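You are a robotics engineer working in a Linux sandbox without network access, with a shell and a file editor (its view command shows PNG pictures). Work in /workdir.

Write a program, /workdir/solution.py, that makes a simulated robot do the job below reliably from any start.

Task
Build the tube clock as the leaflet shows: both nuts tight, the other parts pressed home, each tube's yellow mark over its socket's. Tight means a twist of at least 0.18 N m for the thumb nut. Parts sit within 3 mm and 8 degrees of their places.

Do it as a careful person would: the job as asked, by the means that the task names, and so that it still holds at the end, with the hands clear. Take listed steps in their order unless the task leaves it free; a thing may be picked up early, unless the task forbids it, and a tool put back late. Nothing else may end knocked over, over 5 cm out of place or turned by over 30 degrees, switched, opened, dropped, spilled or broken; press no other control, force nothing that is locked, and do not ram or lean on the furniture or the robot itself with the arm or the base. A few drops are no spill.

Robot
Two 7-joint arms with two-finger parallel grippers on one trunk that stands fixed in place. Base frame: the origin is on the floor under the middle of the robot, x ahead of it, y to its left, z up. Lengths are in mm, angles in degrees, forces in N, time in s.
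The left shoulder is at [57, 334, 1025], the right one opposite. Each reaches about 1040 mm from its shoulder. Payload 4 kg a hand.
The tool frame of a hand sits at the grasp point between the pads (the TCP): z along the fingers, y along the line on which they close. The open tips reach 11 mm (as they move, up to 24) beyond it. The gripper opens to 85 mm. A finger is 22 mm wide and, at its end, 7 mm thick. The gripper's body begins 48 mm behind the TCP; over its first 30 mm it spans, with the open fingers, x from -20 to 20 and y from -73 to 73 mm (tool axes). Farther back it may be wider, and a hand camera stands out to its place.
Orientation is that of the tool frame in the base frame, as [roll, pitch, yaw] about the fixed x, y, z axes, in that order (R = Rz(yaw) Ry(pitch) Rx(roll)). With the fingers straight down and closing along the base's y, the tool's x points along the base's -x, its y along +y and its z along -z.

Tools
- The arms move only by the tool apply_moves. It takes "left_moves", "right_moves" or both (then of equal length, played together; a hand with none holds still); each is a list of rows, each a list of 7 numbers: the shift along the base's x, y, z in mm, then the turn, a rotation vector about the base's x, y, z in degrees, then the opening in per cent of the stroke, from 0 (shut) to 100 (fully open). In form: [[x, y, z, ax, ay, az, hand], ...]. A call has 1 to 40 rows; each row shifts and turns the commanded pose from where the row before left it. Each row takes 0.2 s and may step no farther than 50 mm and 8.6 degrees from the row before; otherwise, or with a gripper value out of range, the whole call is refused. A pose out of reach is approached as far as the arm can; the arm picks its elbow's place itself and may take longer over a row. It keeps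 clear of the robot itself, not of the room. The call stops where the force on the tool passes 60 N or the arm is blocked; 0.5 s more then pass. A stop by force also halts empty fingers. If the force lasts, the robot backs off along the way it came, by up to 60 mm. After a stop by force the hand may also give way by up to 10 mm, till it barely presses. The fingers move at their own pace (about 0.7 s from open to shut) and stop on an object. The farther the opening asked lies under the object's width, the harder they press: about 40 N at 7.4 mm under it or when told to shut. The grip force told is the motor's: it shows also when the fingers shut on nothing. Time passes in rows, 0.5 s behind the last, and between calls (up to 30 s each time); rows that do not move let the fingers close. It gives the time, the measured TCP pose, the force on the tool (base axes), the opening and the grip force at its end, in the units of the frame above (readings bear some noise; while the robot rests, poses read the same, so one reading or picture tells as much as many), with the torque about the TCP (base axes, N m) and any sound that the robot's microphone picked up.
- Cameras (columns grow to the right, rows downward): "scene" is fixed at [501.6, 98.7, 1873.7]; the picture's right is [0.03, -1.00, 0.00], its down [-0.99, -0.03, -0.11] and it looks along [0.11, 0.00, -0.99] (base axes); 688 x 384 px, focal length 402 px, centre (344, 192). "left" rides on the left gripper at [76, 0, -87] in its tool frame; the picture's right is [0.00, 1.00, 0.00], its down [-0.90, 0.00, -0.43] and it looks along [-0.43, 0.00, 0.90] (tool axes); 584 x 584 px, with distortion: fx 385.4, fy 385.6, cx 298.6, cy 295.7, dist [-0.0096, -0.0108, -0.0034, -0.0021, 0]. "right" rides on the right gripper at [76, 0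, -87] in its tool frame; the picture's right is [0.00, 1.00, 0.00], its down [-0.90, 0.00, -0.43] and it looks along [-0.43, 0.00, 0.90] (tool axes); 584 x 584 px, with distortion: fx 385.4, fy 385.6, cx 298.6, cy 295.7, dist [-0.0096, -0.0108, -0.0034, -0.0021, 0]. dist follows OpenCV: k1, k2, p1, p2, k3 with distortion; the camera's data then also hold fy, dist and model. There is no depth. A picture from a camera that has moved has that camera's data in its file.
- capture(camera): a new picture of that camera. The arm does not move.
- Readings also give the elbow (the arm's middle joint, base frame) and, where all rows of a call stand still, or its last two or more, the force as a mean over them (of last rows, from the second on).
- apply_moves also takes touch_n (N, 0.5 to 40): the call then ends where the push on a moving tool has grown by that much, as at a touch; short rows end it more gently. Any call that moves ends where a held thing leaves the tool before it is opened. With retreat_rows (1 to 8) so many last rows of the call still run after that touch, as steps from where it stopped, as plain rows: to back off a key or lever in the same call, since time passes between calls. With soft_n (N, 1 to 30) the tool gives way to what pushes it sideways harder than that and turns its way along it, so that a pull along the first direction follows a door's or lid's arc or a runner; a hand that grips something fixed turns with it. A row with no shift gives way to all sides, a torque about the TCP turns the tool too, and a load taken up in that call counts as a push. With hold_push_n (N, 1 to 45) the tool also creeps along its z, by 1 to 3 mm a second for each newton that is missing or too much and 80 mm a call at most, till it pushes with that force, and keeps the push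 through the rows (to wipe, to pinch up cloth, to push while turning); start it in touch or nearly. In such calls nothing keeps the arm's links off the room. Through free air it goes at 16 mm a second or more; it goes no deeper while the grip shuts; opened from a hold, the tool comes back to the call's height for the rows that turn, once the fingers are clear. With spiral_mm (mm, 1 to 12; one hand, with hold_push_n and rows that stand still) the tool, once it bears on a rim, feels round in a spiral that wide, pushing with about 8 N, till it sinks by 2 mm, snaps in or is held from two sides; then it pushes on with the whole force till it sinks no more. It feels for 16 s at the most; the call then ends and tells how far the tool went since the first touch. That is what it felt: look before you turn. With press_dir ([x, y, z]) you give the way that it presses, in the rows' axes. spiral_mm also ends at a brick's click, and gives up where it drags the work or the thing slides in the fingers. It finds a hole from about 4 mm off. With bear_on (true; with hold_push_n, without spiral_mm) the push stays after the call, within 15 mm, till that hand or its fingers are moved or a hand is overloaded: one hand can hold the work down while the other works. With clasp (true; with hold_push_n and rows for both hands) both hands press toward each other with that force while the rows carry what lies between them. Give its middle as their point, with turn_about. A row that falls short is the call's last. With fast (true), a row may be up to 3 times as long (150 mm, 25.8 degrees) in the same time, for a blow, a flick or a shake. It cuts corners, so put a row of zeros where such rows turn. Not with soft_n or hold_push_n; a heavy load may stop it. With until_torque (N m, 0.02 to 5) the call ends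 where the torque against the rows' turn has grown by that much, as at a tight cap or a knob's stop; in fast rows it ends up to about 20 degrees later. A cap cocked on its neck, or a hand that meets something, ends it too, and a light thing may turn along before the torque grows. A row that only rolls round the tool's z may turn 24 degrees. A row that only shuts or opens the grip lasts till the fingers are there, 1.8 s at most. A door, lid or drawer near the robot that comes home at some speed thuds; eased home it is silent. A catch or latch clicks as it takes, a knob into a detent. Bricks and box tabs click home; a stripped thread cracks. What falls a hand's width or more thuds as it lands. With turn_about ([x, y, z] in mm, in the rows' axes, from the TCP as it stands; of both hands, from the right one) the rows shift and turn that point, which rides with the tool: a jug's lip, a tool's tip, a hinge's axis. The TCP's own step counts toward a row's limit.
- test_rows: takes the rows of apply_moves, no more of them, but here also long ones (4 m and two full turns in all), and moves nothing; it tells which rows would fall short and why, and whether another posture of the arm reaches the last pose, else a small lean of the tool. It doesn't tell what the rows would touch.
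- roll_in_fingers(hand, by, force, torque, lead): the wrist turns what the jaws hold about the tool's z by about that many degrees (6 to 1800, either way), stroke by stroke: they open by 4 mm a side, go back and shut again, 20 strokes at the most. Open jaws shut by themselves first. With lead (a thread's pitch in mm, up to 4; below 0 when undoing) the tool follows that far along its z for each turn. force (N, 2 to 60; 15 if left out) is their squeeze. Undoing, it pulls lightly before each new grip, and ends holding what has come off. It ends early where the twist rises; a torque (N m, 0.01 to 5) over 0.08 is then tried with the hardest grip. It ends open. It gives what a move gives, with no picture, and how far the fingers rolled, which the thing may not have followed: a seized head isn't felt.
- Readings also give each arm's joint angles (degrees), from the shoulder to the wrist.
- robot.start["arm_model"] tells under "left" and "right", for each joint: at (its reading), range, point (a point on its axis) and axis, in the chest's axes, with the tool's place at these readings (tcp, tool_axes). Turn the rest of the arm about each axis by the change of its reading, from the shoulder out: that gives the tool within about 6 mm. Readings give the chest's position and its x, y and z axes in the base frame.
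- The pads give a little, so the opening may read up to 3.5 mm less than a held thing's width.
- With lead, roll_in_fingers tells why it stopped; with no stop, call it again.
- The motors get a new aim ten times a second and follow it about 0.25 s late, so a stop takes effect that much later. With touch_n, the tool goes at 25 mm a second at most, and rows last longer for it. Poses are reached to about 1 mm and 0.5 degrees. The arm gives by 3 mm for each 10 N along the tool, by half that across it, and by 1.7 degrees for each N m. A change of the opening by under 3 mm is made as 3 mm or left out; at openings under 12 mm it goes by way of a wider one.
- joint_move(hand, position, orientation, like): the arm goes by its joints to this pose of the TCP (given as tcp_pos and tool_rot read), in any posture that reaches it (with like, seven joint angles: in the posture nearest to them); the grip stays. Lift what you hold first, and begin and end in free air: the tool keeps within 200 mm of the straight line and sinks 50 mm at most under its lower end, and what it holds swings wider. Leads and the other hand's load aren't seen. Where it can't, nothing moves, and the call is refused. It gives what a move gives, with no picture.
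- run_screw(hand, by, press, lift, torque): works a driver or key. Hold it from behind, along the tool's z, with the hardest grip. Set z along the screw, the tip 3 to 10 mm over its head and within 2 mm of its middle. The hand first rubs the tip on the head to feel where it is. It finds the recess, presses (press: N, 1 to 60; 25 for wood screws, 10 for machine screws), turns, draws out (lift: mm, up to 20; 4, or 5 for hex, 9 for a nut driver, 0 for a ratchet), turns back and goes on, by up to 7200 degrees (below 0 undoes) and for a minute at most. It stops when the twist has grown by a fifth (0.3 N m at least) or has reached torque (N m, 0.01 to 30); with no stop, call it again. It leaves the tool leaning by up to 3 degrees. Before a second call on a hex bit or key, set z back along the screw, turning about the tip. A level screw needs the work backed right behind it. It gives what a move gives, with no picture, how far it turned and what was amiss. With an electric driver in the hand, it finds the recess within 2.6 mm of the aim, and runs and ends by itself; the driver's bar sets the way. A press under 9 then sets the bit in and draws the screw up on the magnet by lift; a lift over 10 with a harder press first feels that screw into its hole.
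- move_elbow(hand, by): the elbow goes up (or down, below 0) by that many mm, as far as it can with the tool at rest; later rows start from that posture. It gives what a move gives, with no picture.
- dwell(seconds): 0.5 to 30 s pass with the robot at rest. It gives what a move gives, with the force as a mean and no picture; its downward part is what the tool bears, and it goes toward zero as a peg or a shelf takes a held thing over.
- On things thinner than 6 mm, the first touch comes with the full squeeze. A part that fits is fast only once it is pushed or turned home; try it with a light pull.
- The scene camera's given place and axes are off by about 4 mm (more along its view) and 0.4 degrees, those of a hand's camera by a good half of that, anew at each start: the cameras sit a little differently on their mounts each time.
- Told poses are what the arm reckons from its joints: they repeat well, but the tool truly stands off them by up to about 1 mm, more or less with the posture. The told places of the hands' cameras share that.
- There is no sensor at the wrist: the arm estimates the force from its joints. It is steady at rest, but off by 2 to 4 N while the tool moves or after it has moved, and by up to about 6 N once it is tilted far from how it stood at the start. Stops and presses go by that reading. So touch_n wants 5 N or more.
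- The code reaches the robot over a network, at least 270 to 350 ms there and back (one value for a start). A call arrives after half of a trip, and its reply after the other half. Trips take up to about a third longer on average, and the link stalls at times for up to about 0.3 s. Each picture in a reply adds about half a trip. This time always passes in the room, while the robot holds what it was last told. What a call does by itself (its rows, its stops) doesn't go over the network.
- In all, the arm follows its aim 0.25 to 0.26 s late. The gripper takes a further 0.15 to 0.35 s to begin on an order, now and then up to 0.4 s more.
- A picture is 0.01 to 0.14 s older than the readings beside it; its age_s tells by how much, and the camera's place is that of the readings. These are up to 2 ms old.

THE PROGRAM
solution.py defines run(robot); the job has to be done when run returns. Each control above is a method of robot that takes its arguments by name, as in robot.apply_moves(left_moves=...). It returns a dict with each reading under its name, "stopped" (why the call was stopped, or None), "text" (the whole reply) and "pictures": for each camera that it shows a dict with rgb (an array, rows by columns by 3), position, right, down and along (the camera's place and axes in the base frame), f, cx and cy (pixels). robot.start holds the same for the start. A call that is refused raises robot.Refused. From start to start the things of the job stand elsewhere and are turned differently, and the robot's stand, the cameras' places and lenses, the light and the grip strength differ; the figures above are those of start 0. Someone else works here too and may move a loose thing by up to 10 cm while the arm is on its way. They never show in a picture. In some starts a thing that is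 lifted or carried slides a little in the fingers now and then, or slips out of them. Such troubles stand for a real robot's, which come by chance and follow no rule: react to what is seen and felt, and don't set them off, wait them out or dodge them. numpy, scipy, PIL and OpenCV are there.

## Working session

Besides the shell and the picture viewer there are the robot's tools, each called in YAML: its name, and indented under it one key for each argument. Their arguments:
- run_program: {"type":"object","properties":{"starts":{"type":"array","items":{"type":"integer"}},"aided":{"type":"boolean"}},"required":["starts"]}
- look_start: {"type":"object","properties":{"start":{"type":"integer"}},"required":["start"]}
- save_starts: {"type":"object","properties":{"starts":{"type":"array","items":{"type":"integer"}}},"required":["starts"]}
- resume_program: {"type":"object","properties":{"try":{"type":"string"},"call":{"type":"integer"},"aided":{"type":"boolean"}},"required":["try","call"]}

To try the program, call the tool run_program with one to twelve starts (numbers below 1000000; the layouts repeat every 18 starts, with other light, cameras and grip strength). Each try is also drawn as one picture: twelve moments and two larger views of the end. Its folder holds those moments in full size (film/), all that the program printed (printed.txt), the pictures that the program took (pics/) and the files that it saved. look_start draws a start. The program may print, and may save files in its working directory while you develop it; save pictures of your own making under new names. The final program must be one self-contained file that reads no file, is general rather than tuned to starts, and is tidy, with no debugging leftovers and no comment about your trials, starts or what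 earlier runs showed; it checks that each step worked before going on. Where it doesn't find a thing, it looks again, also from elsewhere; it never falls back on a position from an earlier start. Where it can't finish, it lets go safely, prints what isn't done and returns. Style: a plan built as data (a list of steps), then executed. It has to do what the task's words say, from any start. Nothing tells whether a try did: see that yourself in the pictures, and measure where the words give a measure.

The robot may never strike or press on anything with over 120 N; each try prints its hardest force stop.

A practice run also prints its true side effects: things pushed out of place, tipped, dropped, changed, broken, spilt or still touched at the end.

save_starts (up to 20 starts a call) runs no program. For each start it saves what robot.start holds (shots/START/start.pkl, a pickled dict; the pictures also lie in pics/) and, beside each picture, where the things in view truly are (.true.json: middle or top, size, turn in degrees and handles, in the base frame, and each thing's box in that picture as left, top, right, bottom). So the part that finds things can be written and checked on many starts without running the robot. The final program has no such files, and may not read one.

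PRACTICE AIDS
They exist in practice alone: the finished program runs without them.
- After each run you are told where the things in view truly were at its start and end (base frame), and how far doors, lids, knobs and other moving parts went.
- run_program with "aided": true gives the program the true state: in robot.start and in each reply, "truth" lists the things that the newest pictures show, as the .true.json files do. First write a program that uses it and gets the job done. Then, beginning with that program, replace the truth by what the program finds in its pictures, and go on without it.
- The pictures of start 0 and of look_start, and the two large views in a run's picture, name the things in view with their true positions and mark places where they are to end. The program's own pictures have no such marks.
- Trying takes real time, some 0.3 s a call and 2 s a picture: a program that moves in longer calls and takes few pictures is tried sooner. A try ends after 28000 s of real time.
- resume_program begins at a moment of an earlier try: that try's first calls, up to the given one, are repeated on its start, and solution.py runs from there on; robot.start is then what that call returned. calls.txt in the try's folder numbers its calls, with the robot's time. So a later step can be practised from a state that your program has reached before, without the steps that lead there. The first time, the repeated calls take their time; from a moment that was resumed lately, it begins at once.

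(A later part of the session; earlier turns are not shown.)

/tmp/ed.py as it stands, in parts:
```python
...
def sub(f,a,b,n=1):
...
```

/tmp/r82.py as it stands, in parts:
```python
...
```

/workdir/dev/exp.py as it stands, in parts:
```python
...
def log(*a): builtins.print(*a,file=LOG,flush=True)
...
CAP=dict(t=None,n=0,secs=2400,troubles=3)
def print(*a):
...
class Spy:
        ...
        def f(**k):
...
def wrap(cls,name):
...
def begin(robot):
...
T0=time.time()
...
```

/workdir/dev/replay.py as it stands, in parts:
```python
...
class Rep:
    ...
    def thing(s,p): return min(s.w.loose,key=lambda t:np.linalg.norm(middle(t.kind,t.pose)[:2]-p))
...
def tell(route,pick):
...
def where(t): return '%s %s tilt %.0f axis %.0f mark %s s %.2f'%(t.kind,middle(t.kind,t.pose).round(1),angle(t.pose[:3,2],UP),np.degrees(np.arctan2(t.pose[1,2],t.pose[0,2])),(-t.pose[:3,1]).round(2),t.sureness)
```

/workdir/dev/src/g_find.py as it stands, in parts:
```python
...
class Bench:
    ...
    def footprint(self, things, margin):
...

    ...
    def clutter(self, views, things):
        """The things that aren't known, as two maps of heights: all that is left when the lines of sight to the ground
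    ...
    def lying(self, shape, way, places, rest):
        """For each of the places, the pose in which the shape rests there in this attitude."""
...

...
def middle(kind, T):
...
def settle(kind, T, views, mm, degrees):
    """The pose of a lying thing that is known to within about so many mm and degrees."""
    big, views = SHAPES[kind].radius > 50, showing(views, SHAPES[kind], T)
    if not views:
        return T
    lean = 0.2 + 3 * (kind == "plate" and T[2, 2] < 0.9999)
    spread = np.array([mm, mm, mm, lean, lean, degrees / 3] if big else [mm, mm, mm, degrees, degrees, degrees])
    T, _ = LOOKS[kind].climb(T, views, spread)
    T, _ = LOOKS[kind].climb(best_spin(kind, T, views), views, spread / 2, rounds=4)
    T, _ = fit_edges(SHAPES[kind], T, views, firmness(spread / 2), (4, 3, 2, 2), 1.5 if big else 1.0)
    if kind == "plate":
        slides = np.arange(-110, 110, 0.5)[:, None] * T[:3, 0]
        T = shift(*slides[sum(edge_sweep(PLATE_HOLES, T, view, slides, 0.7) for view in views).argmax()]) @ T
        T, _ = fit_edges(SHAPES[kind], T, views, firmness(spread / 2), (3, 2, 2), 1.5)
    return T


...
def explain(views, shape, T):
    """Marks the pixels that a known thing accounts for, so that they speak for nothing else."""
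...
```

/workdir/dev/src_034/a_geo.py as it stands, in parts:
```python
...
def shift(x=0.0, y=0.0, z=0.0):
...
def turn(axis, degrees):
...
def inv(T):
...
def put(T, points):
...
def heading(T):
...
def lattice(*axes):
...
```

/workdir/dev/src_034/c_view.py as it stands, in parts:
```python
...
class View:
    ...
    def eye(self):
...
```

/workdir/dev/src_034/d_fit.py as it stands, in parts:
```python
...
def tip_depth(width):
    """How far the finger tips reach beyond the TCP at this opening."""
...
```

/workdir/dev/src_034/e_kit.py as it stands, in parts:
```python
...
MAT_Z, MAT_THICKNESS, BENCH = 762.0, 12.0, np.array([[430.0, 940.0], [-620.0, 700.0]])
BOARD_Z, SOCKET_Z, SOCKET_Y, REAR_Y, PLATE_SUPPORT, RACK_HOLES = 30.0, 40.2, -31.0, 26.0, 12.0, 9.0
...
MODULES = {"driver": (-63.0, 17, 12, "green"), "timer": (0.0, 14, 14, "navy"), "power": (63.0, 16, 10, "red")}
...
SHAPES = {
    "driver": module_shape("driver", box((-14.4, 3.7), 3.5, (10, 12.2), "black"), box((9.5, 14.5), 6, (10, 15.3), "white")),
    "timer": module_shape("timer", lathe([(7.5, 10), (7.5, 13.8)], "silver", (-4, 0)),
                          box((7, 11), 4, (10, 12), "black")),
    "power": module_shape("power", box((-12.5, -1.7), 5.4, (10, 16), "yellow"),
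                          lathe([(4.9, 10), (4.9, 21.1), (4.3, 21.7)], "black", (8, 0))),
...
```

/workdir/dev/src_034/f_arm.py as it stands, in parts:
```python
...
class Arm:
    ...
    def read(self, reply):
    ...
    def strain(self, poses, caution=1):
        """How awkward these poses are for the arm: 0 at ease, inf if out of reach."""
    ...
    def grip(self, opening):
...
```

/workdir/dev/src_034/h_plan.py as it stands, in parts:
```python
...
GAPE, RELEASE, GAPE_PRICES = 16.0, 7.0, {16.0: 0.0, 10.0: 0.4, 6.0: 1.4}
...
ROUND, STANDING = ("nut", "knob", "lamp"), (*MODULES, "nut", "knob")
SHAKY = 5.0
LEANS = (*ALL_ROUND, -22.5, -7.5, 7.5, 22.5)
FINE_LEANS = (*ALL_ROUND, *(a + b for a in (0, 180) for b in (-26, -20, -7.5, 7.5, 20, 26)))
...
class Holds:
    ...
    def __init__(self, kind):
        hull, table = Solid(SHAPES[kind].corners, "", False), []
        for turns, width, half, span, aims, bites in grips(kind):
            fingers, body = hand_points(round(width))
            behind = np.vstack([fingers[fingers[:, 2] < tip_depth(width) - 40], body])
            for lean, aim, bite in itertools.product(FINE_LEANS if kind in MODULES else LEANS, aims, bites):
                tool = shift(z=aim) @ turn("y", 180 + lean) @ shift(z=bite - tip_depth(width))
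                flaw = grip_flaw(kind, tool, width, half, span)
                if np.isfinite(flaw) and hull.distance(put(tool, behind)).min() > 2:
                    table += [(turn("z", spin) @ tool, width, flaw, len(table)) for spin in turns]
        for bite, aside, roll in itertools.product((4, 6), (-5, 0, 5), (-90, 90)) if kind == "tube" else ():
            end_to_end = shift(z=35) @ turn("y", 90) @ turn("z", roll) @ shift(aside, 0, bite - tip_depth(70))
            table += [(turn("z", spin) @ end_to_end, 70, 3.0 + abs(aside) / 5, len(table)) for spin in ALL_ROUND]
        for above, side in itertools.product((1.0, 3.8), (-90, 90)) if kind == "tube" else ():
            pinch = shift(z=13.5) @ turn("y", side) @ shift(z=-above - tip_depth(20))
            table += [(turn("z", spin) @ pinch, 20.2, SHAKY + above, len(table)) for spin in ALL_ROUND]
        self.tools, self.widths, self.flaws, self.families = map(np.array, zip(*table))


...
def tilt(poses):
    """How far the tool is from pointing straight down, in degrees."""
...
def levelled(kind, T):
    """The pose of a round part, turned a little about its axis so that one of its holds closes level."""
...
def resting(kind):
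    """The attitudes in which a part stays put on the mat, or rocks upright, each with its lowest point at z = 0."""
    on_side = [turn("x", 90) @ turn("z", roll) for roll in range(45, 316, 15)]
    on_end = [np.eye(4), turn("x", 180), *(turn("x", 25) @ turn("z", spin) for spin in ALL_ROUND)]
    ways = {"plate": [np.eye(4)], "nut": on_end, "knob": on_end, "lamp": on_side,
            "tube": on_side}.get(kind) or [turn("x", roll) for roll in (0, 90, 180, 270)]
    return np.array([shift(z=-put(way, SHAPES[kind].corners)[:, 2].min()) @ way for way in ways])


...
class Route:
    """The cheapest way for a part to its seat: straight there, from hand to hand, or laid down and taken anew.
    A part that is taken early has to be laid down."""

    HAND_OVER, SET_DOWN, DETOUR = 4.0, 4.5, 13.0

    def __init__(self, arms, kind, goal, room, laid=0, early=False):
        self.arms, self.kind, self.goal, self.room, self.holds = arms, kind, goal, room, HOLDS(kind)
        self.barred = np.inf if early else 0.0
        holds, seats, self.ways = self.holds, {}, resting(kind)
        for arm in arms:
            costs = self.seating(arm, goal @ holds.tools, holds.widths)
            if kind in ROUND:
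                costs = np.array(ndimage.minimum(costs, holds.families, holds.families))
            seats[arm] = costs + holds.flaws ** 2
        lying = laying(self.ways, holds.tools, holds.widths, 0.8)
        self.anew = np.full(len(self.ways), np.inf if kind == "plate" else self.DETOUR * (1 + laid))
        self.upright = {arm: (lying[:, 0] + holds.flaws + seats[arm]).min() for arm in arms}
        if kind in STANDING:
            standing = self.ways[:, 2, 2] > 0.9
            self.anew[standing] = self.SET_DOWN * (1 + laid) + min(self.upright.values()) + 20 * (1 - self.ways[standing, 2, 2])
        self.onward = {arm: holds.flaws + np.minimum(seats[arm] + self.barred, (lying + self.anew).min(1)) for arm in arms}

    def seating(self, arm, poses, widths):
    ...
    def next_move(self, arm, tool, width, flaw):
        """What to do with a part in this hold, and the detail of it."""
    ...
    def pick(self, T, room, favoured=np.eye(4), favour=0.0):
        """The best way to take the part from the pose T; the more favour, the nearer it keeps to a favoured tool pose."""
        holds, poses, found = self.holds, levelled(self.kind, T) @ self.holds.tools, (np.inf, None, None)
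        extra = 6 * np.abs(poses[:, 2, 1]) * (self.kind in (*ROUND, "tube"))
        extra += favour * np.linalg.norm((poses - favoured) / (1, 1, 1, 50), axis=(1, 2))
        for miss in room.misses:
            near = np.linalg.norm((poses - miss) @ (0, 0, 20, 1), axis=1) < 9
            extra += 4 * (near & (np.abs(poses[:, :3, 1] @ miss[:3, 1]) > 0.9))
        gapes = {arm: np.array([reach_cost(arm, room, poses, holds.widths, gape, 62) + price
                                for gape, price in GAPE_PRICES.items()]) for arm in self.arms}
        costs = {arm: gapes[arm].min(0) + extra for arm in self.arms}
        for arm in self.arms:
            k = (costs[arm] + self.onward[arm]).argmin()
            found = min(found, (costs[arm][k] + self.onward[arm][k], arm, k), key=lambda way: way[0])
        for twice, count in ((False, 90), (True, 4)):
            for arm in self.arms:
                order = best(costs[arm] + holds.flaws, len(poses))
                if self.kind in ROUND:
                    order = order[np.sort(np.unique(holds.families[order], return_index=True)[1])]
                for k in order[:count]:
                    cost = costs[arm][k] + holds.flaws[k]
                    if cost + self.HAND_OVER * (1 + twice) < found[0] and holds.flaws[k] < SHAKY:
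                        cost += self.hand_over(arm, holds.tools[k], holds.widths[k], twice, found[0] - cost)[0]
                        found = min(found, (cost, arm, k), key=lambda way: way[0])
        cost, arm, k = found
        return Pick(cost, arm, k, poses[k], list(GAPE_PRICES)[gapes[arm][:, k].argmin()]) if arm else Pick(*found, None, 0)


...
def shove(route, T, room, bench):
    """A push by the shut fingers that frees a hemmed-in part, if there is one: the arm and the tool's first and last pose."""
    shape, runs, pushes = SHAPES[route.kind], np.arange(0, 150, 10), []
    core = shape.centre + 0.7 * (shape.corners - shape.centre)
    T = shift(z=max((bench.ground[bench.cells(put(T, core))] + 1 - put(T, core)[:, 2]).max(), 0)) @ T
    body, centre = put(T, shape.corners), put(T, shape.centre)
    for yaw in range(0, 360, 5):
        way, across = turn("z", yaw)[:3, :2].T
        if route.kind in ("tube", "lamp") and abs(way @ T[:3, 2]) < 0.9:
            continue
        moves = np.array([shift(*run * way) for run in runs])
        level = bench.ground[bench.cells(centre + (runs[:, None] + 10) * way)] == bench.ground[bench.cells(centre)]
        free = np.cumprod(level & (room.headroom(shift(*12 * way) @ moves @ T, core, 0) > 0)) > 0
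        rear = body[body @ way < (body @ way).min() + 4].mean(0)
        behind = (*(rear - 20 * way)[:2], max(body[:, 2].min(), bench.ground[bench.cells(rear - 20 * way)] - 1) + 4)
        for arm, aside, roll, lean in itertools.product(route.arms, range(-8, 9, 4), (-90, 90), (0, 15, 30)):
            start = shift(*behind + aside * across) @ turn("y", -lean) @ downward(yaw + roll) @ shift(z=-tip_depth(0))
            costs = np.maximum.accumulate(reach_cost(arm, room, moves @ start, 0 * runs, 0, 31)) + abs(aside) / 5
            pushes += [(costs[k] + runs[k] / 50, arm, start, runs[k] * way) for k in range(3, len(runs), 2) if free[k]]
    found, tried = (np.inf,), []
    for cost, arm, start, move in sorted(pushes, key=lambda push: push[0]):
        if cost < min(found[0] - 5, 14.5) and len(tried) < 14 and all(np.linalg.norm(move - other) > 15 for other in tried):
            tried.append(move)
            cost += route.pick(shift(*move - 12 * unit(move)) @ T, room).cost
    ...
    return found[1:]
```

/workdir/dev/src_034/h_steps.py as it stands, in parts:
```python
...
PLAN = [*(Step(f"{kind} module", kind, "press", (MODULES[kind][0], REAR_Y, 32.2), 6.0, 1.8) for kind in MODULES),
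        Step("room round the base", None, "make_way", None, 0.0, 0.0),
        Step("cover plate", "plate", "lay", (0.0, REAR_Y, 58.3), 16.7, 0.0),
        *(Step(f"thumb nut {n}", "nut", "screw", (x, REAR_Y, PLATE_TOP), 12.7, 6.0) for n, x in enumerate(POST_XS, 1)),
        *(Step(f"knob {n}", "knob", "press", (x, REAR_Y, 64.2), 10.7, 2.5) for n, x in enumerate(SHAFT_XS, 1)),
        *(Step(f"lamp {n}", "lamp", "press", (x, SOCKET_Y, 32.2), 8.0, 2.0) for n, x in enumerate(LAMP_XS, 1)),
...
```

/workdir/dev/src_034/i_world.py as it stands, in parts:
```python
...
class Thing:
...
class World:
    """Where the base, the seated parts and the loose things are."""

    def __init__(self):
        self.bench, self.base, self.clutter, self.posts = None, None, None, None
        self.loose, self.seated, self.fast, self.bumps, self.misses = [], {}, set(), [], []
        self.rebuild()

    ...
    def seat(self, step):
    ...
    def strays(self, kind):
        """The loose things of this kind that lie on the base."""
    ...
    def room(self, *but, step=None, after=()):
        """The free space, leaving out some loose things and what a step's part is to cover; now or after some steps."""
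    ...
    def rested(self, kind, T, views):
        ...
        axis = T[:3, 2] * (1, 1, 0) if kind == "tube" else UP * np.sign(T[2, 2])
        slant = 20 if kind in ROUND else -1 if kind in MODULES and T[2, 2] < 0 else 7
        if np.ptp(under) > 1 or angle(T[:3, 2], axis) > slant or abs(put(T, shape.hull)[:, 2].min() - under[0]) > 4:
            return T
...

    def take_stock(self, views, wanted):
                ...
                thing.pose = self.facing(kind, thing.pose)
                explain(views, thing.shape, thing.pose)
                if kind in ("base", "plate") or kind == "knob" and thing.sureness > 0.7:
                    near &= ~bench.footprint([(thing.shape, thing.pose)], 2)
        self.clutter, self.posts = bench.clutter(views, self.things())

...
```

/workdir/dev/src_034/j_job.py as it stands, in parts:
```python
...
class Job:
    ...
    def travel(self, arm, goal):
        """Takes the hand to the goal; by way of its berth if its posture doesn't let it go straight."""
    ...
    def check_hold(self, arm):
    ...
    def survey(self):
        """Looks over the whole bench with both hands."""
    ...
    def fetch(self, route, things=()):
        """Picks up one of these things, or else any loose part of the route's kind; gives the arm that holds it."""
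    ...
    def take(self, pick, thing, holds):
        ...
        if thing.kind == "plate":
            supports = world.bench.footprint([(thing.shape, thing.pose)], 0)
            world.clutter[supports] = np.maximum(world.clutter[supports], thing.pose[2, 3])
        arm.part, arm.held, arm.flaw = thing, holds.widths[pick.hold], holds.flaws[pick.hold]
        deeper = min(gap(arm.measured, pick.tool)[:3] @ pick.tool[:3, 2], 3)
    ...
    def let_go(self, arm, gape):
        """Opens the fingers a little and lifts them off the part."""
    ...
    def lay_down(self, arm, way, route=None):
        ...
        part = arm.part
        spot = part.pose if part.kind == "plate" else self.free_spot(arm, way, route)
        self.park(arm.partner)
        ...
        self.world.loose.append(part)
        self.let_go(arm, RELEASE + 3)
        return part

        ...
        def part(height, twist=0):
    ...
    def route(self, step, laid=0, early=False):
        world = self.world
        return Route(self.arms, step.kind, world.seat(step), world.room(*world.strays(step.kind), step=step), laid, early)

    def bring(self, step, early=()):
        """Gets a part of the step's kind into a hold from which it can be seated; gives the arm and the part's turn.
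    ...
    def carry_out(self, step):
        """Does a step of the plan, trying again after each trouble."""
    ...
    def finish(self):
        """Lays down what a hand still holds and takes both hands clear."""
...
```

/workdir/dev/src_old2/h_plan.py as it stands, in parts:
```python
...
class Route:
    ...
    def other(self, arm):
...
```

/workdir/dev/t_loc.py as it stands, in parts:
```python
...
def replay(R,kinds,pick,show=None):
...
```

```bash
cd /workdir; grep -h "locate.* plate" runs/03[0-3]*/log.txt runs/02[5-9]*/log.txt 2>/dev/null | cut -c1-150 | head -60; grep -h -A1 "locate.* plate" runs/03[0-3]*/log.txt | grep pick | sort | uniq -c | head -30
```

```text
  locate 135 plate 8 [ 0.   0.6 -1.3  0.4  0.2  0.1] 1.12 err [0.2 0.7 0.1] tilt 0/0 0s
  locate 137 plate 8 [-0.1  0.2 -0.  -0.1  0.1 -0. ] 1.06 err [0.1 0.9 0. ] tilt 0/0 0s
  locate 139 plate 8 [-0.4 -0.8 -2.4 -0.5 -0.   0. ] 1.19 err [-0.5 -0.5 -0.4] tilt 0/0 1s
  locate 141 plate 8 [ 0.1 -0.1  0.1  0.1 -0.1 -0. ] 1.07 err [-0.4 -0.6 -0.3] tilt 0/0 0s
  locate 152 plate 8 [ 0.2  0.2 -0.8  0.4  0.  -0. ] 1.07 err [ 0.5  1.  -0.1] tilt 0/0 0s
  locate 154 plate 8 [ 0.   0.1  0.4 -0.1  0.   0. ] 1.1 err [0.5 1.1 0.3] tilt 0/0 1s
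  locate 192 plate 8 [ 0.5  0.1 -1.   0.4  0.2  0. ] 1.01 err [-0.6  1.   0.2] tilt 0/0 0s
  locate 194 plate 8 [ 0.1  0.   0.5 -0.1 -0.3  0. ] 1.03 err [-0.5  1.1  0.7] tilt 0/0 1s
  locate 116 plate 8 [ 0.4  0.  -0.5 -0.2 -0.1 -0.1] 1.2 err [-0.8  0.2  0.8] tilt 0/0 0s
  locate 118 plate 8 [-0.  -0.2 -0.1 -0.1 -0.2  0. ] 1.12 err [-0.8  0.   0.6] tilt 0/0 1s
  locate 130 plate 135 [-0.8  0.7 12.9  0.3  0.2 -0.3] 1.18 err [-0.9  0.6  1. ] tilt 0/0 1s
  locate 132 plate 8 [ 0.2 -0.  -0.4 -0.2  0.4 -0. ] 1.18 err [-0.7  0.6  0.5] tilt 0/0 0s
  locate 134 plate 8 [-0.   0.1  0.2 -0.  -0.1 -0. ] 1.1 err [-0.7  0.6  0.7] tilt 0/0 0s
  locate 190 plate 8 [ 0.2  0.7 -1.1  0.3 -0.1  0.1] 1.06 err [0.6 0.5 0.1] tilt 0/0 0s
  locate 192 plate 8 [ 0.1 -0.1  0.5 -0.2 -0.2  0. ] 0.96 err [0.7 0.5 0.5] tilt 0/0 1s
  locate 173 plate 8 [ 0.   0.9 -2.6 -0.   0.1  0.3] 1.06 err [-0.7  0.1 -0.2] tilt 0/0 0s
  locate 175 plate 8 [-0.2  0.1  0.1  0.   0.3 -0.1] 1.11 err [-0.8  0.3 -0.2] tilt 0/0 1s
  locate 138 plate 8 [ 0.3 -0.9 -0.5 -0.1  0.  -0.1] 1.2 err [ 1.3  0.1 -0.1] tilt 0/0 0s
  locate 140 plate 8 [ 0.   0.2  0.4  0.  -0.1  0. ] 1.14 err [1.3 0.3 0.3] tilt 0/0 0s
  locate 116 plate 8 [ 0.3  0.  -0.5 -0.5  0.1 -0. ] 1.18 err [-0.1 -0.4 -0.5] tilt 0/0 0s
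  locate 118 plate 8 [ 0.   0.1  0.4  0.1 -0.1 -0. ] 1.13 err [-0.1 -0.3 -0.2] tilt 0/0 0s
  locate 254 plate 8 [ 0.5  1.2 -1.   0.5 -0.   0. ] 1.05 err [-0.7  2.  -0. ] tilt 0/0 0s
  locate 256 plate 8 [ 0.  -0.4  0.7 -0.1  0.   0. ] 1.08 err [-0.6  1.6  0.7] tilt 0/0 0s
  locate 167 plate 8 [ 0.4 -0.1 -0.5 -0.5 -0.  -0.1] 1.21 err [-0.2 -0.4 -0.3] tilt 0/1 0s
  locate 169 plate 8 [ 0.   0.4  0.8  0.2 -0.   0. ] 1.2 err [-0.2 -0.1  0.4] tilt 0/0 1s
  locate 153 plate 8 [ 0.1  0.9 -1.3  0.3  0.   0. ] 1.02 err [ 0.8  0.6 -0. ] tilt 0/0 0s
  locate 155 plate 8 [-0.1  0.   0.4 -0.1  0.2 -0. ] 1.06 err [0.8 0.6 0.4] tilt 0/0 1s
  locate 137 plate 8 [ 0.3 -0.8 -0.7 -0.3 -0.1 -0. ] 1.23 err [-0.7 -0.1  0.7] tilt 0/0 0s
  locate 139 plate 8 [ 0.1  0.2  0.5  0.1 -0.3  0. ] 1.14 err [-0.6  0.1  1.2] tilt 0/0 0s
  locate 116 plate 8 [ 0.6 -0.7  0.1 -0.4  0.2 -0.2] 1.18 err [-0.1 -0.5 -0.2] tilt 0/1 0s
  locate 118 plate 8 [-0.1 -0.1  0.1  0.1  0.1  0. ] 1.13 err [-0.2 -0.6 -0.1] tilt 0/0 0s
  locate 180 plate 8 [ 0.4  1.4 -0.8  0.3  0.2  0.1] 1.02 err [-0.5  0.9 -0.6] tilt 0/0 0s
  locate 182 plate 8 [ 0.3 -0.1  0.7 -0.1 -0.2  0.2] 1.05 err [-0.2  0.8  0.1] tilt 0/0 1s
  locate 309 plate 8 [ 0.2 -0.4 -0.9 -0.1  0.1  0.1] 1.16 err [-0.3 -0.5  0.4] tilt 0/0 0s
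  locate 311 plate 8 [ 0.2 -0.2 -0.   0.  -0.3 -0. ] 1.04 err [-0.1 -0.7  0.3] tilt 0/0 0s
  locate 341 plate 135 [ 1.1  0.3 -0.5 -0.1 -0.1 -0. ] 1.03 err [ 0.2  0.3 -0.1] tilt 0/0 1s
  locate 345 plate 135 [-0.1 -0.2  0.2 -0.   0.  -0. ] 1.04 err [0.1 0.1 0.2] tilt 0/0 1s
  locate 352 plate 135 [ 0.  -0.  -0.4  0.1 -0.1  0.1] 1.08 err [ 0.1  0.  -0.3] tilt 0/0 1s
  locate 360 plate 135 [ 0.   0.   0.4  0.   0.  -0. ] 1.07 err [0.1 0.  0.1] tilt 0/0 1s
  locate 220 plate 8 [ 0.   0.8 -2.4  0.3  0.1  0.1] 1.04 err [-0.1  1.2  0.1] tilt 0/0 0s
  locate 222 plate 8 [ 0.1 -0.   0.4  0.1 -0.   0. ] 1.07 err [-0.1  1.2  0.5] tilt 0/0 0s
  locate 145 plate 8 [ 0.3 -0.1 -1.2 -0.9  0.   0.2] 1.21 err [-0.3 -1.4  0. ] tilt 0/1 0s
  locate 147 plate 8 [-0.   0.3  0.5  0.  -0.  -0. ] 1.15 err [-0.3 -1.1  0.5] tilt 0/1 0s
  locate 122 plate 8 [-0.5 -0.8 -2.7 -0.4  0.1 -0.1] 1.17 err [ 0.3 -0.5 -0.1] tilt 0/0 0s
  locate 124 plate 8 [-0.1 -0.1  0.2 -0.2 -0.  -0. ] -1.0 err [ 0.1 -0.6  0.1] tilt 0/0 0s
  locate 131 plate 135 [ 0.   0.7  0.4  0.4 -0.1  0.1] 1.1 err [0.2 0.  0.6] tilt 0/0 1s
  locate 133 plate 8 [ 0.2 -0.6 -0.6 -0.2  0.  -0. ] 1.19 err [ 0.4 -0.6 -0. ] tilt 0/0 0s
  locate 135 plate 8 [-0.1 -0.1  0.2 -0.2 -0.  -0. ] -1.0 err [ 0.3 -0.6  0.1] tilt 0/0 1s
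  locate 143 plate 135 [ -0.2 -37.7   0.2   0.3  -0.1   0. ] 0.89 err [  0.1 -38.3   0.3] tilt 0/0 1s
  locate 145 plate 8 [ 0.1  1.1 -0.4 -0.3  0.1 -0. ] 0.89 err [  0.3 -37.1  -0. ] tilt 0/0 0s
  locate 147 plate 8 [-0.  -0.7  0.3 -0.2  0.  -0. ] -1.0 err [  0.2 -37.8   0.3] tilt 0/1 0s
  locate 154 plate 135 [ 0.1 20.9  0.1  0.4 -0.1  0.1] 0.86 err [  0.3 -16.9   0.4] tilt 0/0 1s
  locate 156 plate 8 [-0.  -0.8 -0.4 -0.3  0.1 -0. ] 0.98 err [  0.3 -17.7   0.1] tilt 0/1 1s
  locate 158 plate 8 [-0.1  0.3  0.3 -0.1  0.1 -0. ] -1.0 err [  0.2 -17.4   0.3] tilt 0/1 0s
  locate 193 plate 8 [ 0.5  1.1 -2.4  0.4  0.   0.2] 1.02 err [-0.6  1.4 -0.2] tilt 0/0 0s
  locate 195 plate 8 [ 0.1  0.1  0.2 -0.1 -0.1  0. ] 1.12 err [-0.6  1.5  0.1] tilt 0/0 0s
  locate 163 plate 8 [ 1.  -0.3 -0.7 -0.6  0.  -0. ] 1.21 err [-0.5 -0.7 -0.3] tilt 0/1 0s
  locate 165 plate 8 [-0.1  0.2  0.3  0.  -0.1  0. ] 1.14 err [-0.6 -0.5  0.1] tilt 0/1 0s
  locate 256 plate 8 [-0.2  0.6 -0.9  0.1 -0.1  0.2] 1.22 err [-0.   0.3 -0.2] tilt 0/0 0s
  locate 258 plate 8 [ 0.   0.1 -0.3 -0.1 -0.1  0. ] 1.06 err [ 0.   0.4 -0.5] tilt 0/0 0s
      4   pick 0.0 right tilt 0 w 48 gape 16.0 flaw 0.0 0s
      4   pick 0.1 right tilt 7 w 48 gape 16.0 flaw 0.0 0s
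      2   pick 0.2 right tilt 8 w 48 gape 16.0 flaw 0.0 0s
      1   pick 0.4 right tilt 14 w 48 gape 16.0 flaw 0.0 0s
      7   pick 0.4 right tilt 15 w 48 gape 16.0 flaw 0.0 0s
      2   pick 0.9 right tilt 23 w 48 gape 16.0 flaw 0.0 0s
      1   pick 2.1 right tilt 30 w 48 gape 16.0 flaw 0.0 0s
      7   pick 2.2 right tilt 30 w 48 gape 16.0 flaw 0.0 0s
      2   pick 2.3 right tilt 30 w 48 gape 16.0 flaw 0.0 0s
      3   pick 9.5 right tilt 15 w 48 gape 16.0 flaw 0.0 0s
```

```bash
cd /workdir; cat > /tmp/e3.py <<'EOF'
exec(open('/tmp/ed.py').read())
sub('g_find.py','T[2, 2] < 0.9999','T[2, 2] < 0.9995')
# resting heights of the plate
sub('i_world.py','''        slant = 20 if kind in ROUND else -1 if kind in MODULES and T[2, 2] < 0 else 7
''','''        slant = 20 if kind in ROUND else -1 if kind in MODULES and T[2, 2] < 0 else 2 if kind == "plate" else 7
        under -= PLATE_SUPPORT * (kind == "plate" and T[2, 3] < under[0] - PLATE_SUPPORT / 2)
''')
sub('i_world.py','''        self.bench, self.base, self.clutter, self.posts = None, None, None, None
''','''        self.bench, self.base, self.supports, self.clutter, self.posts = None, None, None, None, None
''')
sub('i_world.py','''    """Where the base, the seated parts and the loose things are."""''','''    """Where the base, the plate's supports, the seated parts and the loose things are."""''')
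sub('i_world.py','''                explain(views, thing.shape, thing.pose)
                if kind in''','''                explain(views, thing.shape, thing.pose)
                if kind == "plate" and self.supports is None:
                    self.supports = shift(*thing.pose[:2, 3], MAT_Z) @ turn("z", heading(thing.pose))
                if kind in''')
# holds
sub('h_plan.py','''        self.tools, self.widths, self.flaws, self.families''','''        for roll, along, lean, bite in lattice(PLATE_ROLLS, (-45, -22, 0, 22, 45), (-30, -15, 0, 15, 30), (1, 3, 6)):
            across, drop = 48 * np.cos(np.radians(roll)), 48 * abs(np.sin(np.radians(roll)))
            if kind == "plate" and drop / np.cos(np.radians(lean)) + bite < 34:
                width = round(across + drop / 12)
                askew = shift(along, 0, 2) @ turn("x", roll) @ shift(z=-drop / 2) @ turn("y", 180 + lean)
                flaw = 2 * SHAKY + abs(roll) / 10 + abs(along) / 5 + 2 / bite
                table += [(turn("z", spin) @ askew @ shift(z=bite - tip_depth(width)), width, flaw, 0) for spin in (0, 180)]
        self.tools, self.widths, self.flaws, self.families''')
sub('h_plan.py','''SHAKY = 5.0
''','''SHAKY, PLATE_ROLLS = 5.0, range(-40, 41, 5)
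''')
sub('h_plan.py','''    """The attitudes in which a part stays put on the mat, or rocks upright, each with its lowest point at z = 0."""''',
'''    """The attitudes in which a part stays put or rocks upright, with its lowest point on the mat or the plate's supports."""''')
sub('h_plan.py','''    ways = {"plate": [np.eye(4)], "nut": on_end, "knob": on_end, "lamp": on_side,
            "tube": on_side}.get(kind) or [turn("x", roll) for roll in (0, 90, 180, 270)]
    return np.array([shift(z=-put(way, SHAPES[kind].corners)[:, 2].min()) @ way for way in ways])
''','''    rolls, level = (PLATE_ROLLS, PLATE_SUPPORT) if kind == "plate" else ((0, 90, 180, 270), 0)
    ways = {"nut": on_end, "knob": on_end, "lamp": on_side, "tube": on_side}.get(kind) or [turn("x", roll) for roll in rolls]
    return np.array([shift(z=level - put(way, SHAPES[kind].corners)[:, 2].min()) @ way for way in ways])
''')
sub('h_plan.py','''    HAND_OVER, SET_DOWN, DETOUR = 4.0, 4.5, 13.0

    def __init__(self, arms, kind, goal, room, laid=0, early=False):''','''    HAND_OVER, SET_DOWN, DETOUR, PUT_BACK, OFF_CENTRE = 4.0, 4.5, 13.0, 80.0, 20.0

    def __init__(self, arms, kind, goal, room, supports, laid=0, early=False):''')
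sub('h_plan.py','''np.full(len(self.ways), np.inf if kind == "plate" else self.DETOUR * (1 + laid))''','''np.full(len(self.ways), self.PUT_BACK if kind == "plate" else self.DETOUR * (1 + laid))''')
sub('h_plan.py','''        self.onward = {arm: holds.flaws + np.minimum(seats[arm] + self.barred, (lying + self.anew).min(1)) for arm in arms}
''','''        self.onward = {}
        for arm in arms:
            detour = (lying + self.anew).min(1)
            if kind == "plate" and supports is not None:
                detour += arm.strain(supports @ self.ways[lying.argmin(1)] @ holds.tools)
            self.onward[arm] = holds.flaws + np.minimum(seats[arm] + self.barred, detour)
''')
sub('h_plan.py','''        """The best way to take the part from the pose T; the more favour, the nearer it keeps to a favoured tool pose."""
        holds, poses, found = self.holds, levelled(self.kind, T) @ self.holds.tools, (np.inf, None, None)
        extra = 6 * np.abs(poses[:, 2, 1]) * (self.kind in (*ROUND, "tube"))
        extra += favour * np.linalg.norm((poses - favoured) / (1, 1, 1, 50), axis=(1, 2))
''','''        """The best way to take the part from the pose T, with the pads off centre if there is no other.
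        The more favour, the nearer it keeps to a favoured tool pose."""
        def cheapest(aside):
            poses = levelled(self.kind, T) @ self.holds.tools @ shift(aside)
            extra = favour * np.linalg.norm((poses - favoured) / (1, 1, 1, 50), axis=(1, 2))
            return self.choose(poses, room, extra + self.OFF_CENTRE * bool(aside))
        pick = cheapest(0)
        return pick if pick.arm else min(map(cheapest, (-4.5, 4.5)), key=lambda pick: pick.cost)

    def choose(self, poses, room, extra):
        """The best of the table's holds at these tool poses, each with some extra cost."""
        holds, found = self.holds, (np.inf, None, None)
        extra += 6 * np.abs(poses[:, 2, 1]) * (self.kind in (*ROUND, "tube"))
''')
sub('j_job.py','''        return Route(self.arms, step.kind, world.seat(step), world.room(*world.strays(step.kind), step=step), laid, early)''',
'''        room = world.room(*world.strays(step.kind), step=step)
        return Route(self.arms, step.kind, world.seat(step), room, world.supports, laid, early)''')
sub('j_job.py','''            supports = world.bench.footprint([(thing.shape, thing.pose)], 0)
            world.clutter[supports] = np.maximum(world.clutter[supports], thing.pose[2, 3])
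''','''            under = world.bench.footprint([(thing.shape, world.supports)], 0)
            world.clutter[under] = np.maximum(world.clutter[under], MAT_Z + PLATE_SUPPORT)
''')
sub('j_job.py','''spot = part.pose if part.kind == "plate" else''','''spot = self.world.supports @ way if part.kind == "plate" else''')
sub('j_job.py','''        self.let_go(arm, RELEASE + 3)
''','''        self.let_go(arm, 68 - arm.held if part.kind == "plate" else RELEASE + 3)
''')
EOF
python3 /tmp/e3.py; python3 /tmp/r82.py
cat > /tmp/r86c.py <<'EOF'
exec(open('/workdir/dev/replay.py').read())
r=Rep('034_start86',4); w=r.w
H,P=pickle.load(open('/tmp/p86.pk','rb')); G=P[1]
w.loose=[t for t in w.loose if t.kind in('rack','tube','lamp','knob','nut')]
w.supports=shift(*H[:2,3],MAT_Z)@turn('z',heading(H))
t=Thing('plate',H); w.loose.append(t); t0=time.time(); route=r.job.route(PLAN[4]); print(len(route.holds.tools),time.time()-t0)
for T in (H,shift(z=-13.5)@H,G,shift(0,20,0)@G,shift(0,50,0)@G,shift(0,90,0)@G, shift(-140,60,-13.5)@H, shift(-20,200,30)@H@turn('y',15),shift(-20,200,30)@H@turn('y',-15)):
    t.pose=T; t0=time.time(); p=route.pick(T,w.room(t)); print(where(t),tell(route,p),'%.1fs'%(time.time()-t0))
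    if p.arm:
        m,d=route.next_move(p.arm,inv(T)@p.tool,route.holds.widths[p.hold],route.holds.flaws[p.hold]); print('    ',m,*([d[:3,2].round(2),d[:3,3].round(1)] if m=='lay down' else []))
EOF
python3 /tmp/r86c.py
```

```text
nut [820.2 -34.1 761.1] tilt 49 axis 8 mark [ 0.65  0.05 -0.75] s 0.90 39.4 right tilt 26 w 25.6 gape 16 flaw 0.0 tool [817.6 -34.5 782.3] in part [-0.  -3.9  9. ]
   none
nut [820.2 -33.9 760.7] tilt 49 axis 6 mark [ 0.65 -0.24 -0.72] s 0.88 30.8 right tilt 26 w 25.6 gape 10 flaw 0.0 tool [817.6 -34.2 782. ] in part [ 1.  -3.7  9. ]
   none
nut [820.1 -33.9 760.2] tilt 49 axis 5 mark [ 0.64 -0.31 -0.7 ] s 0.92 30.8 right tilt 26 w 25.6 gape 10 flaw 0.0 tool [817.4 -34.1 781.4] in part [ 1.  -3.7  9. ]
   none
[[ 551. -356.  750.]
 [ 810. -357.  750.]
 [ 813.  458.  750.]
 [ 554.  459.  750.]]
2398 0.42581939697265625
plate [ 718.  -269.6  777.5] tilt 0 axis 146 mark [-1.  0. -0.] s 1.00 0.1 right tilt 7 w 48.0 gape 16 flaw 0.0 tool [ 717.9 -271.   788.5] in part [-1.3  0.  -7.9] 0.2s
     seat
plate [ 718.  -269.6  764. ] tilt 0 axis 146 mark [-1.  0. -0.] s 1.00 13.2 right tilt 0 w 48.0 gape 16 flaw 1.1 tool [ 717.9 -269.6  783.6] in part [-0.   0.   0.5] 0.1s
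     seat
plate [ 739.4 -138.   780.2] tilt 39 axis -1 mark [-0.78  0.01  0.63] s 1.00 100.4 right tilt 1 w 39.0 gape 16 flaw 20.4 tool [ 738.9 -160.   786.1] in part [ 22.   10.6 -10.6] 0.1s
     lay down [0.   0.64 0.77] [ 0.   0.  27.4]
plate [ 739.4 -118.   780.2] tilt 39 axis -1 mark [-0.78  0.01  0.63] s 1.00 105.0 right tilt 1 w 39.0 gape 16 flaw 25.0 tool [ 738.4 -163.   786.1] in part [ 45.   10.6 -10.6] 0.1s
     lay down [0.   0.64 0.77] [ 0.   0.  27.4]
plate [739.4 -88.  780.2] tilt 39 axis -1 mark [-0.78  0.01  0.63] s 1.00 inf 0.1s
plate [739.4 -48.  780.2] tilt 39 axis -1 mark [-0.78  0.01  0.63] s 1.00 inf 0.1s
plate [ 578.  -209.6  764. ] tilt 0 axis 146 mark [-1.  0. -0.] s 1.00 13.2 right tilt 0 w 48.0 gape 16 flaw 1.1 tool [ 577.9 -209.6  783.6] in part [-0.   0.   0.5] 0.1s
     seat
plate [698.  -70.1 807.4] tilt 15 axis -90 mark [-1.  0. -0.] s 1.00 0.8 right tilt 22 w 48.0 gape 16 flaw 0.0 tool [697.9 -76.7 823.2] in part [-0.5  0.  -2. ] 0.1s
     seat
plate [698.  -69.1 807.4] tilt 15 axis 90 mark [-1.  0. -0.] s 1.00 0.5 right tilt 0 w 48.0 gape 16 flaw 0.0 tool [697.9 -69.1 822.5] in part [-1.6  0.  -3.8] 0.2s
     seat
```

```bash
cd /workdir; cat > /tmp/e4.py <<'EOF'
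exec(open('/tmp/ed.py').read())
sub('h_plan.py','''        if route.kind in ("tube", "lamp") and abs(way @ T[:3, 2]) < 0.9:
''','''        if route.kind in ("tube", "lamp", "plate") and abs(way @ T[:3, 0 if route.kind == "plate" else 2]) < 0.9:
''')
EOF
python3 /tmp/e4.py
cat >> /tmp/r86c.py <<'EOF'
for dy in (50,90,140,200):
    T=t.pose=shift(0,dy,0)@G; t0=time.time(); push=shove(route,T,w.room(t),w.bench)
    if push: arm,a,b=push; print(dy,'   shove',arm.name,put(a,(0,0,tip_depth(0))).round(1),'tilt %.0f'%tilt(a),(b-a)[:3,3].round(1),'%.0fs'%(time.time()-t0))
    else: print(dy,'   none')
EOF
python3 /tmp/r86c.py | tail -4; grep -n "def restore" -A22 dev/lib.py
```

```text
50    shove left [741.8  54.  767.4] tilt 15 [ -0. -90.   0.] 2s
90    shove left [741.8  94.  767.4] tilt 15 [  -0. -130.    0.] 2s
140    shove left [745.8 144.  767.4] tilt 15 [  -0. -130.    0.] 2s
200    none
139:def restore(st,robot=None):
140-    job=Job.__new__(Job); job.arms=[]; w=job.world=World(); w.__dict__.update(st['world'])
141-    for d in st['arms']:
142-        a=Arm(Stub(st['start']),d['name']); a.__dict__.update({k:v for k,v in d.items() if k not in('limits','berth')}); a.robot=robot; a.part=a.part and Thing(*a.part); job.arms.append(a)
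143-    job.arms[0].partner,job.arms[1].partner=job.arms[::-1]
144-    w.bench=Bench.__new__(Bench); w.bench.misled=[]; w.bench.__dict__.update(st['bench']); w.bench.mat=Solid(st['bench']['mat'],'mat')
145-    w.bumps=[(Shape([Solid(p,'black') for p in ps]),T) for ps,T in st.get('bumps',[])]
146-    w.loose=[Thing(*t) for t in st['loose']]; w.seated={s:st['seated'][s.name] for s in PLAN if s.name in st['seated']}; w.base=Thing('base',st.get('base',w.base)); w.rebuild(); w.posts=w.bench.ground if w.posts is None else w.posts
147-    job.world.fast={s for s in PLAN if s.name in st.get('fast',st['seated'])}
148-    return job
149-def job_of(R,n): return restore(pickle.load(open(glob.glob('/workdir/runs/'+R)[0]+'/s%03d.pk'%n,'rb')))
```

```bash
cd /workdir; cat > /tmp/e5.py <<'EOF'
exec(open('/tmp/ed.py').read())
sub('h_plan.py','''SHAPES[route.kind], np.arange(0, 150, 10), []''','''SHAPES[route.kind], np.arange(15) * (20 if route.kind == "plate" else 10), []''')
EOF
python3 /tmp/e5.py; python3 /tmp/r86c.py | tail -4; ls runs | tail -16; ls runs/033_start*/ | grep -v "^[cos][0-9]" | head -30; cat runs/033*/solution.py 2>/dev/null | head -40; nproc
```

```text
50    shove left [741.8  54.  767.4] tilt 15 [  -0. -100.    0.] 3s
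90    shove left [741.8  94.  767.4] tilt 15 [  -0. -140.    0.] 2s
140    shove left [745.8 144.  767.4] tilt 15 [  -0. -180.    0.] 2s
200    shove left [745.8 204.  767.4] tilt 15 [  -0. -220.    0.] 2s
032_start79
032_start80
033_start0
033_start2
033_start23
033_start5
034_start81
034_start82
034_start83
034_start84
034_start85
034_start86
034_start87
034_start88
034_start89
034_start95
runs/033_start0/:
calls.txt
film
film.png
log.txt
notes.pk
pics
printed.txt
solution.py
start.pkl

runs/033_start2/:
calls.txt
film
film.png
log.txt
notes.pk
pics
printed.txt
solution.py
start.pkl

runs/033_start23/:
calls.txt
film
film.png
log.txt
notes.pk
pics
printed.txt
exec(open('/workdir/dev/exp.py').read())
def run(robot):
    job=begin(robot); job.survey(); w=job.world; out=[]
    def part(name,f):
        CAP.update(t=time.time(),n=0); log('=====',name)
        try: f(); out.append(name+' ok')
        except Exception as e: log(traceback.format_exc()); out.append(name+' '+repr(e)[:80]); CAP['t']=None; job.finish()
    t=min(w.loose,key=lambda t:np.linalg.norm(middle(t.kind,t.pose)[:2]-(822,196)))
    def shoving():
        w.misses=[shift(*middle(t.kind,t.pose))]*2
        job.fetch(job.route(PLAN[11]),[t]); job.carry_out(PLAN[11])
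    Job.press=lambda s,a,st: a.snapped
    def again(step):
        try: job.unseat(step,'test')
        except Trouble: pass
        job.recover(step); job.carry_out(step)
    if t.kind=='tube' and np.linalg.norm(middle(t.kind,t.pose)[:2]-(822,196))<15:
        part('shove',shoving); part('knob',lambda:job.carry_out(PLAN[7])); part('knob again',lambda:again(PLAN[7]))
    else:
        part('module',lambda:job.carry_out(PLAN[0])); part('module again',lambda:again(PLAN[0]))
        part('lamp',lambda:job.carry_out(PLAN[9])); part('lamp again',lambda:again(PLAN[9]))
        part('tube',lambda:job.carry_out(PLAN[16])); part('tube again',lambda:again(PLAN[16]))
    CAP['t']=None; job.finish(); builtins.print(out,'real %.0f'%(time.time()-T0))
exec(open('/workdir/dev/exp.py').read())
def run(robot):
    job=begin(robot); job.survey(); w=job.world; out=[]
    def part(name,f):
        CAP.update(t=time.time(),n=0); log('=====',name)
        try: f(); out.append(name+' ok')
        except Exception as e: log(traceback.format_exc()); out.append(name+' '+repr(e)[:80]); CAP['t']=None; job.finish()
    t=min(w.loose,key=lambda t:np.linalg.norm(middle(t.kind,t.pose)[:2]-(822,196)))
    def shoving():
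        w.misses=[shift(*middle(t.kind,t.pose))]*2
        job.fetch(job.route(PLAN[11]),[t]); job.carry_out(PLAN[11])
    Job.press=lambda s,a,st: a.snapped
    def again(step):
        try: job.unseat(step,'test')
        except Trouble: pass
        job.recover(step); job.carry_out(step)
    if t.kind=='tube' and np.linalg.norm(middle(t.kind,t.pose)[:2]-(822,196))<15:
2
```

```bash
cd /workdir; cat > solution.py <<'EOF'
exec(open('/workdir/dev/exp.py').read())
DROPS=[]
@wrap(Job,'enter')
def _(f,job,arm,step,spin):
    if DROPS and step.kind=='plate':
        fr,dx=DROPS.pop(0); w=job.world; log('===== drop',fr,dx)
        goal=w.seat(step)@shift(z=step.entry+20)@inv(arm.grasp); home=w.supports@inv(arm.grasp)
        T=goal.copy(); T[:2,3]=(1-fr)*home[:2,3]+fr*goal[:2,3]+(dx,0)
        job.travel(arm,T); arm.grip(70); arm.grip(0); job.check_hold(arm)
    return f(job,arm,step,spin)
def run(robot):
    job=begin(robot); job.survey(); w=job.world; out=[]; CAP.update(troubles=9,secs=1100)
    def part(name,f):
        CAP.update(t=time.time(),n=0); log('=====',name)
        try: f(); out.append(name+' ok')
        except Exception as e: log(traceback.format_exc()); out.append(name+' '+repr(e)[:80]); CAP['t']=None; job.finish()
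    t=min(w.loose,key=lambda t:np.linalg.norm(middle(t.kind,t.pose)[:2]-(822,-35)))
    leaning=t.kind=='nut' and np.linalg.norm(middle(t.kind,t.pose)[:2]-(822,-35))<15
    if leaning:
        part('plate',lambda:job.carry_out(PLAN[4]))
        def nut():
            job.fetch(job.route(PLAN[5]),[t]); log(job.bring(PLAN[5]))
        part('nut',nut)
    else:
        k=int(abs(w.supports[1,3])+w.base.pose[1,3])%3
        DROPS.extend([[(0.45,22),(0.25,0),(0.7,0)],[(0.45,0),(0.8,25),(1.0,4)],[(0.35,15),(0.6,-10),(0.9,0)]][k] if abs(w.supports[1,3]+269.6)>2 else [(0.48,35),(0.48,0),(0.2,0)])
        part('plate',lambda:job.carry_out(PLAN[4]))
    CAP['t']=None; job.finish(); builtins.print(out,'real %.0f'%(time.time()-T0))
EOF
```

```text
(no output)
```

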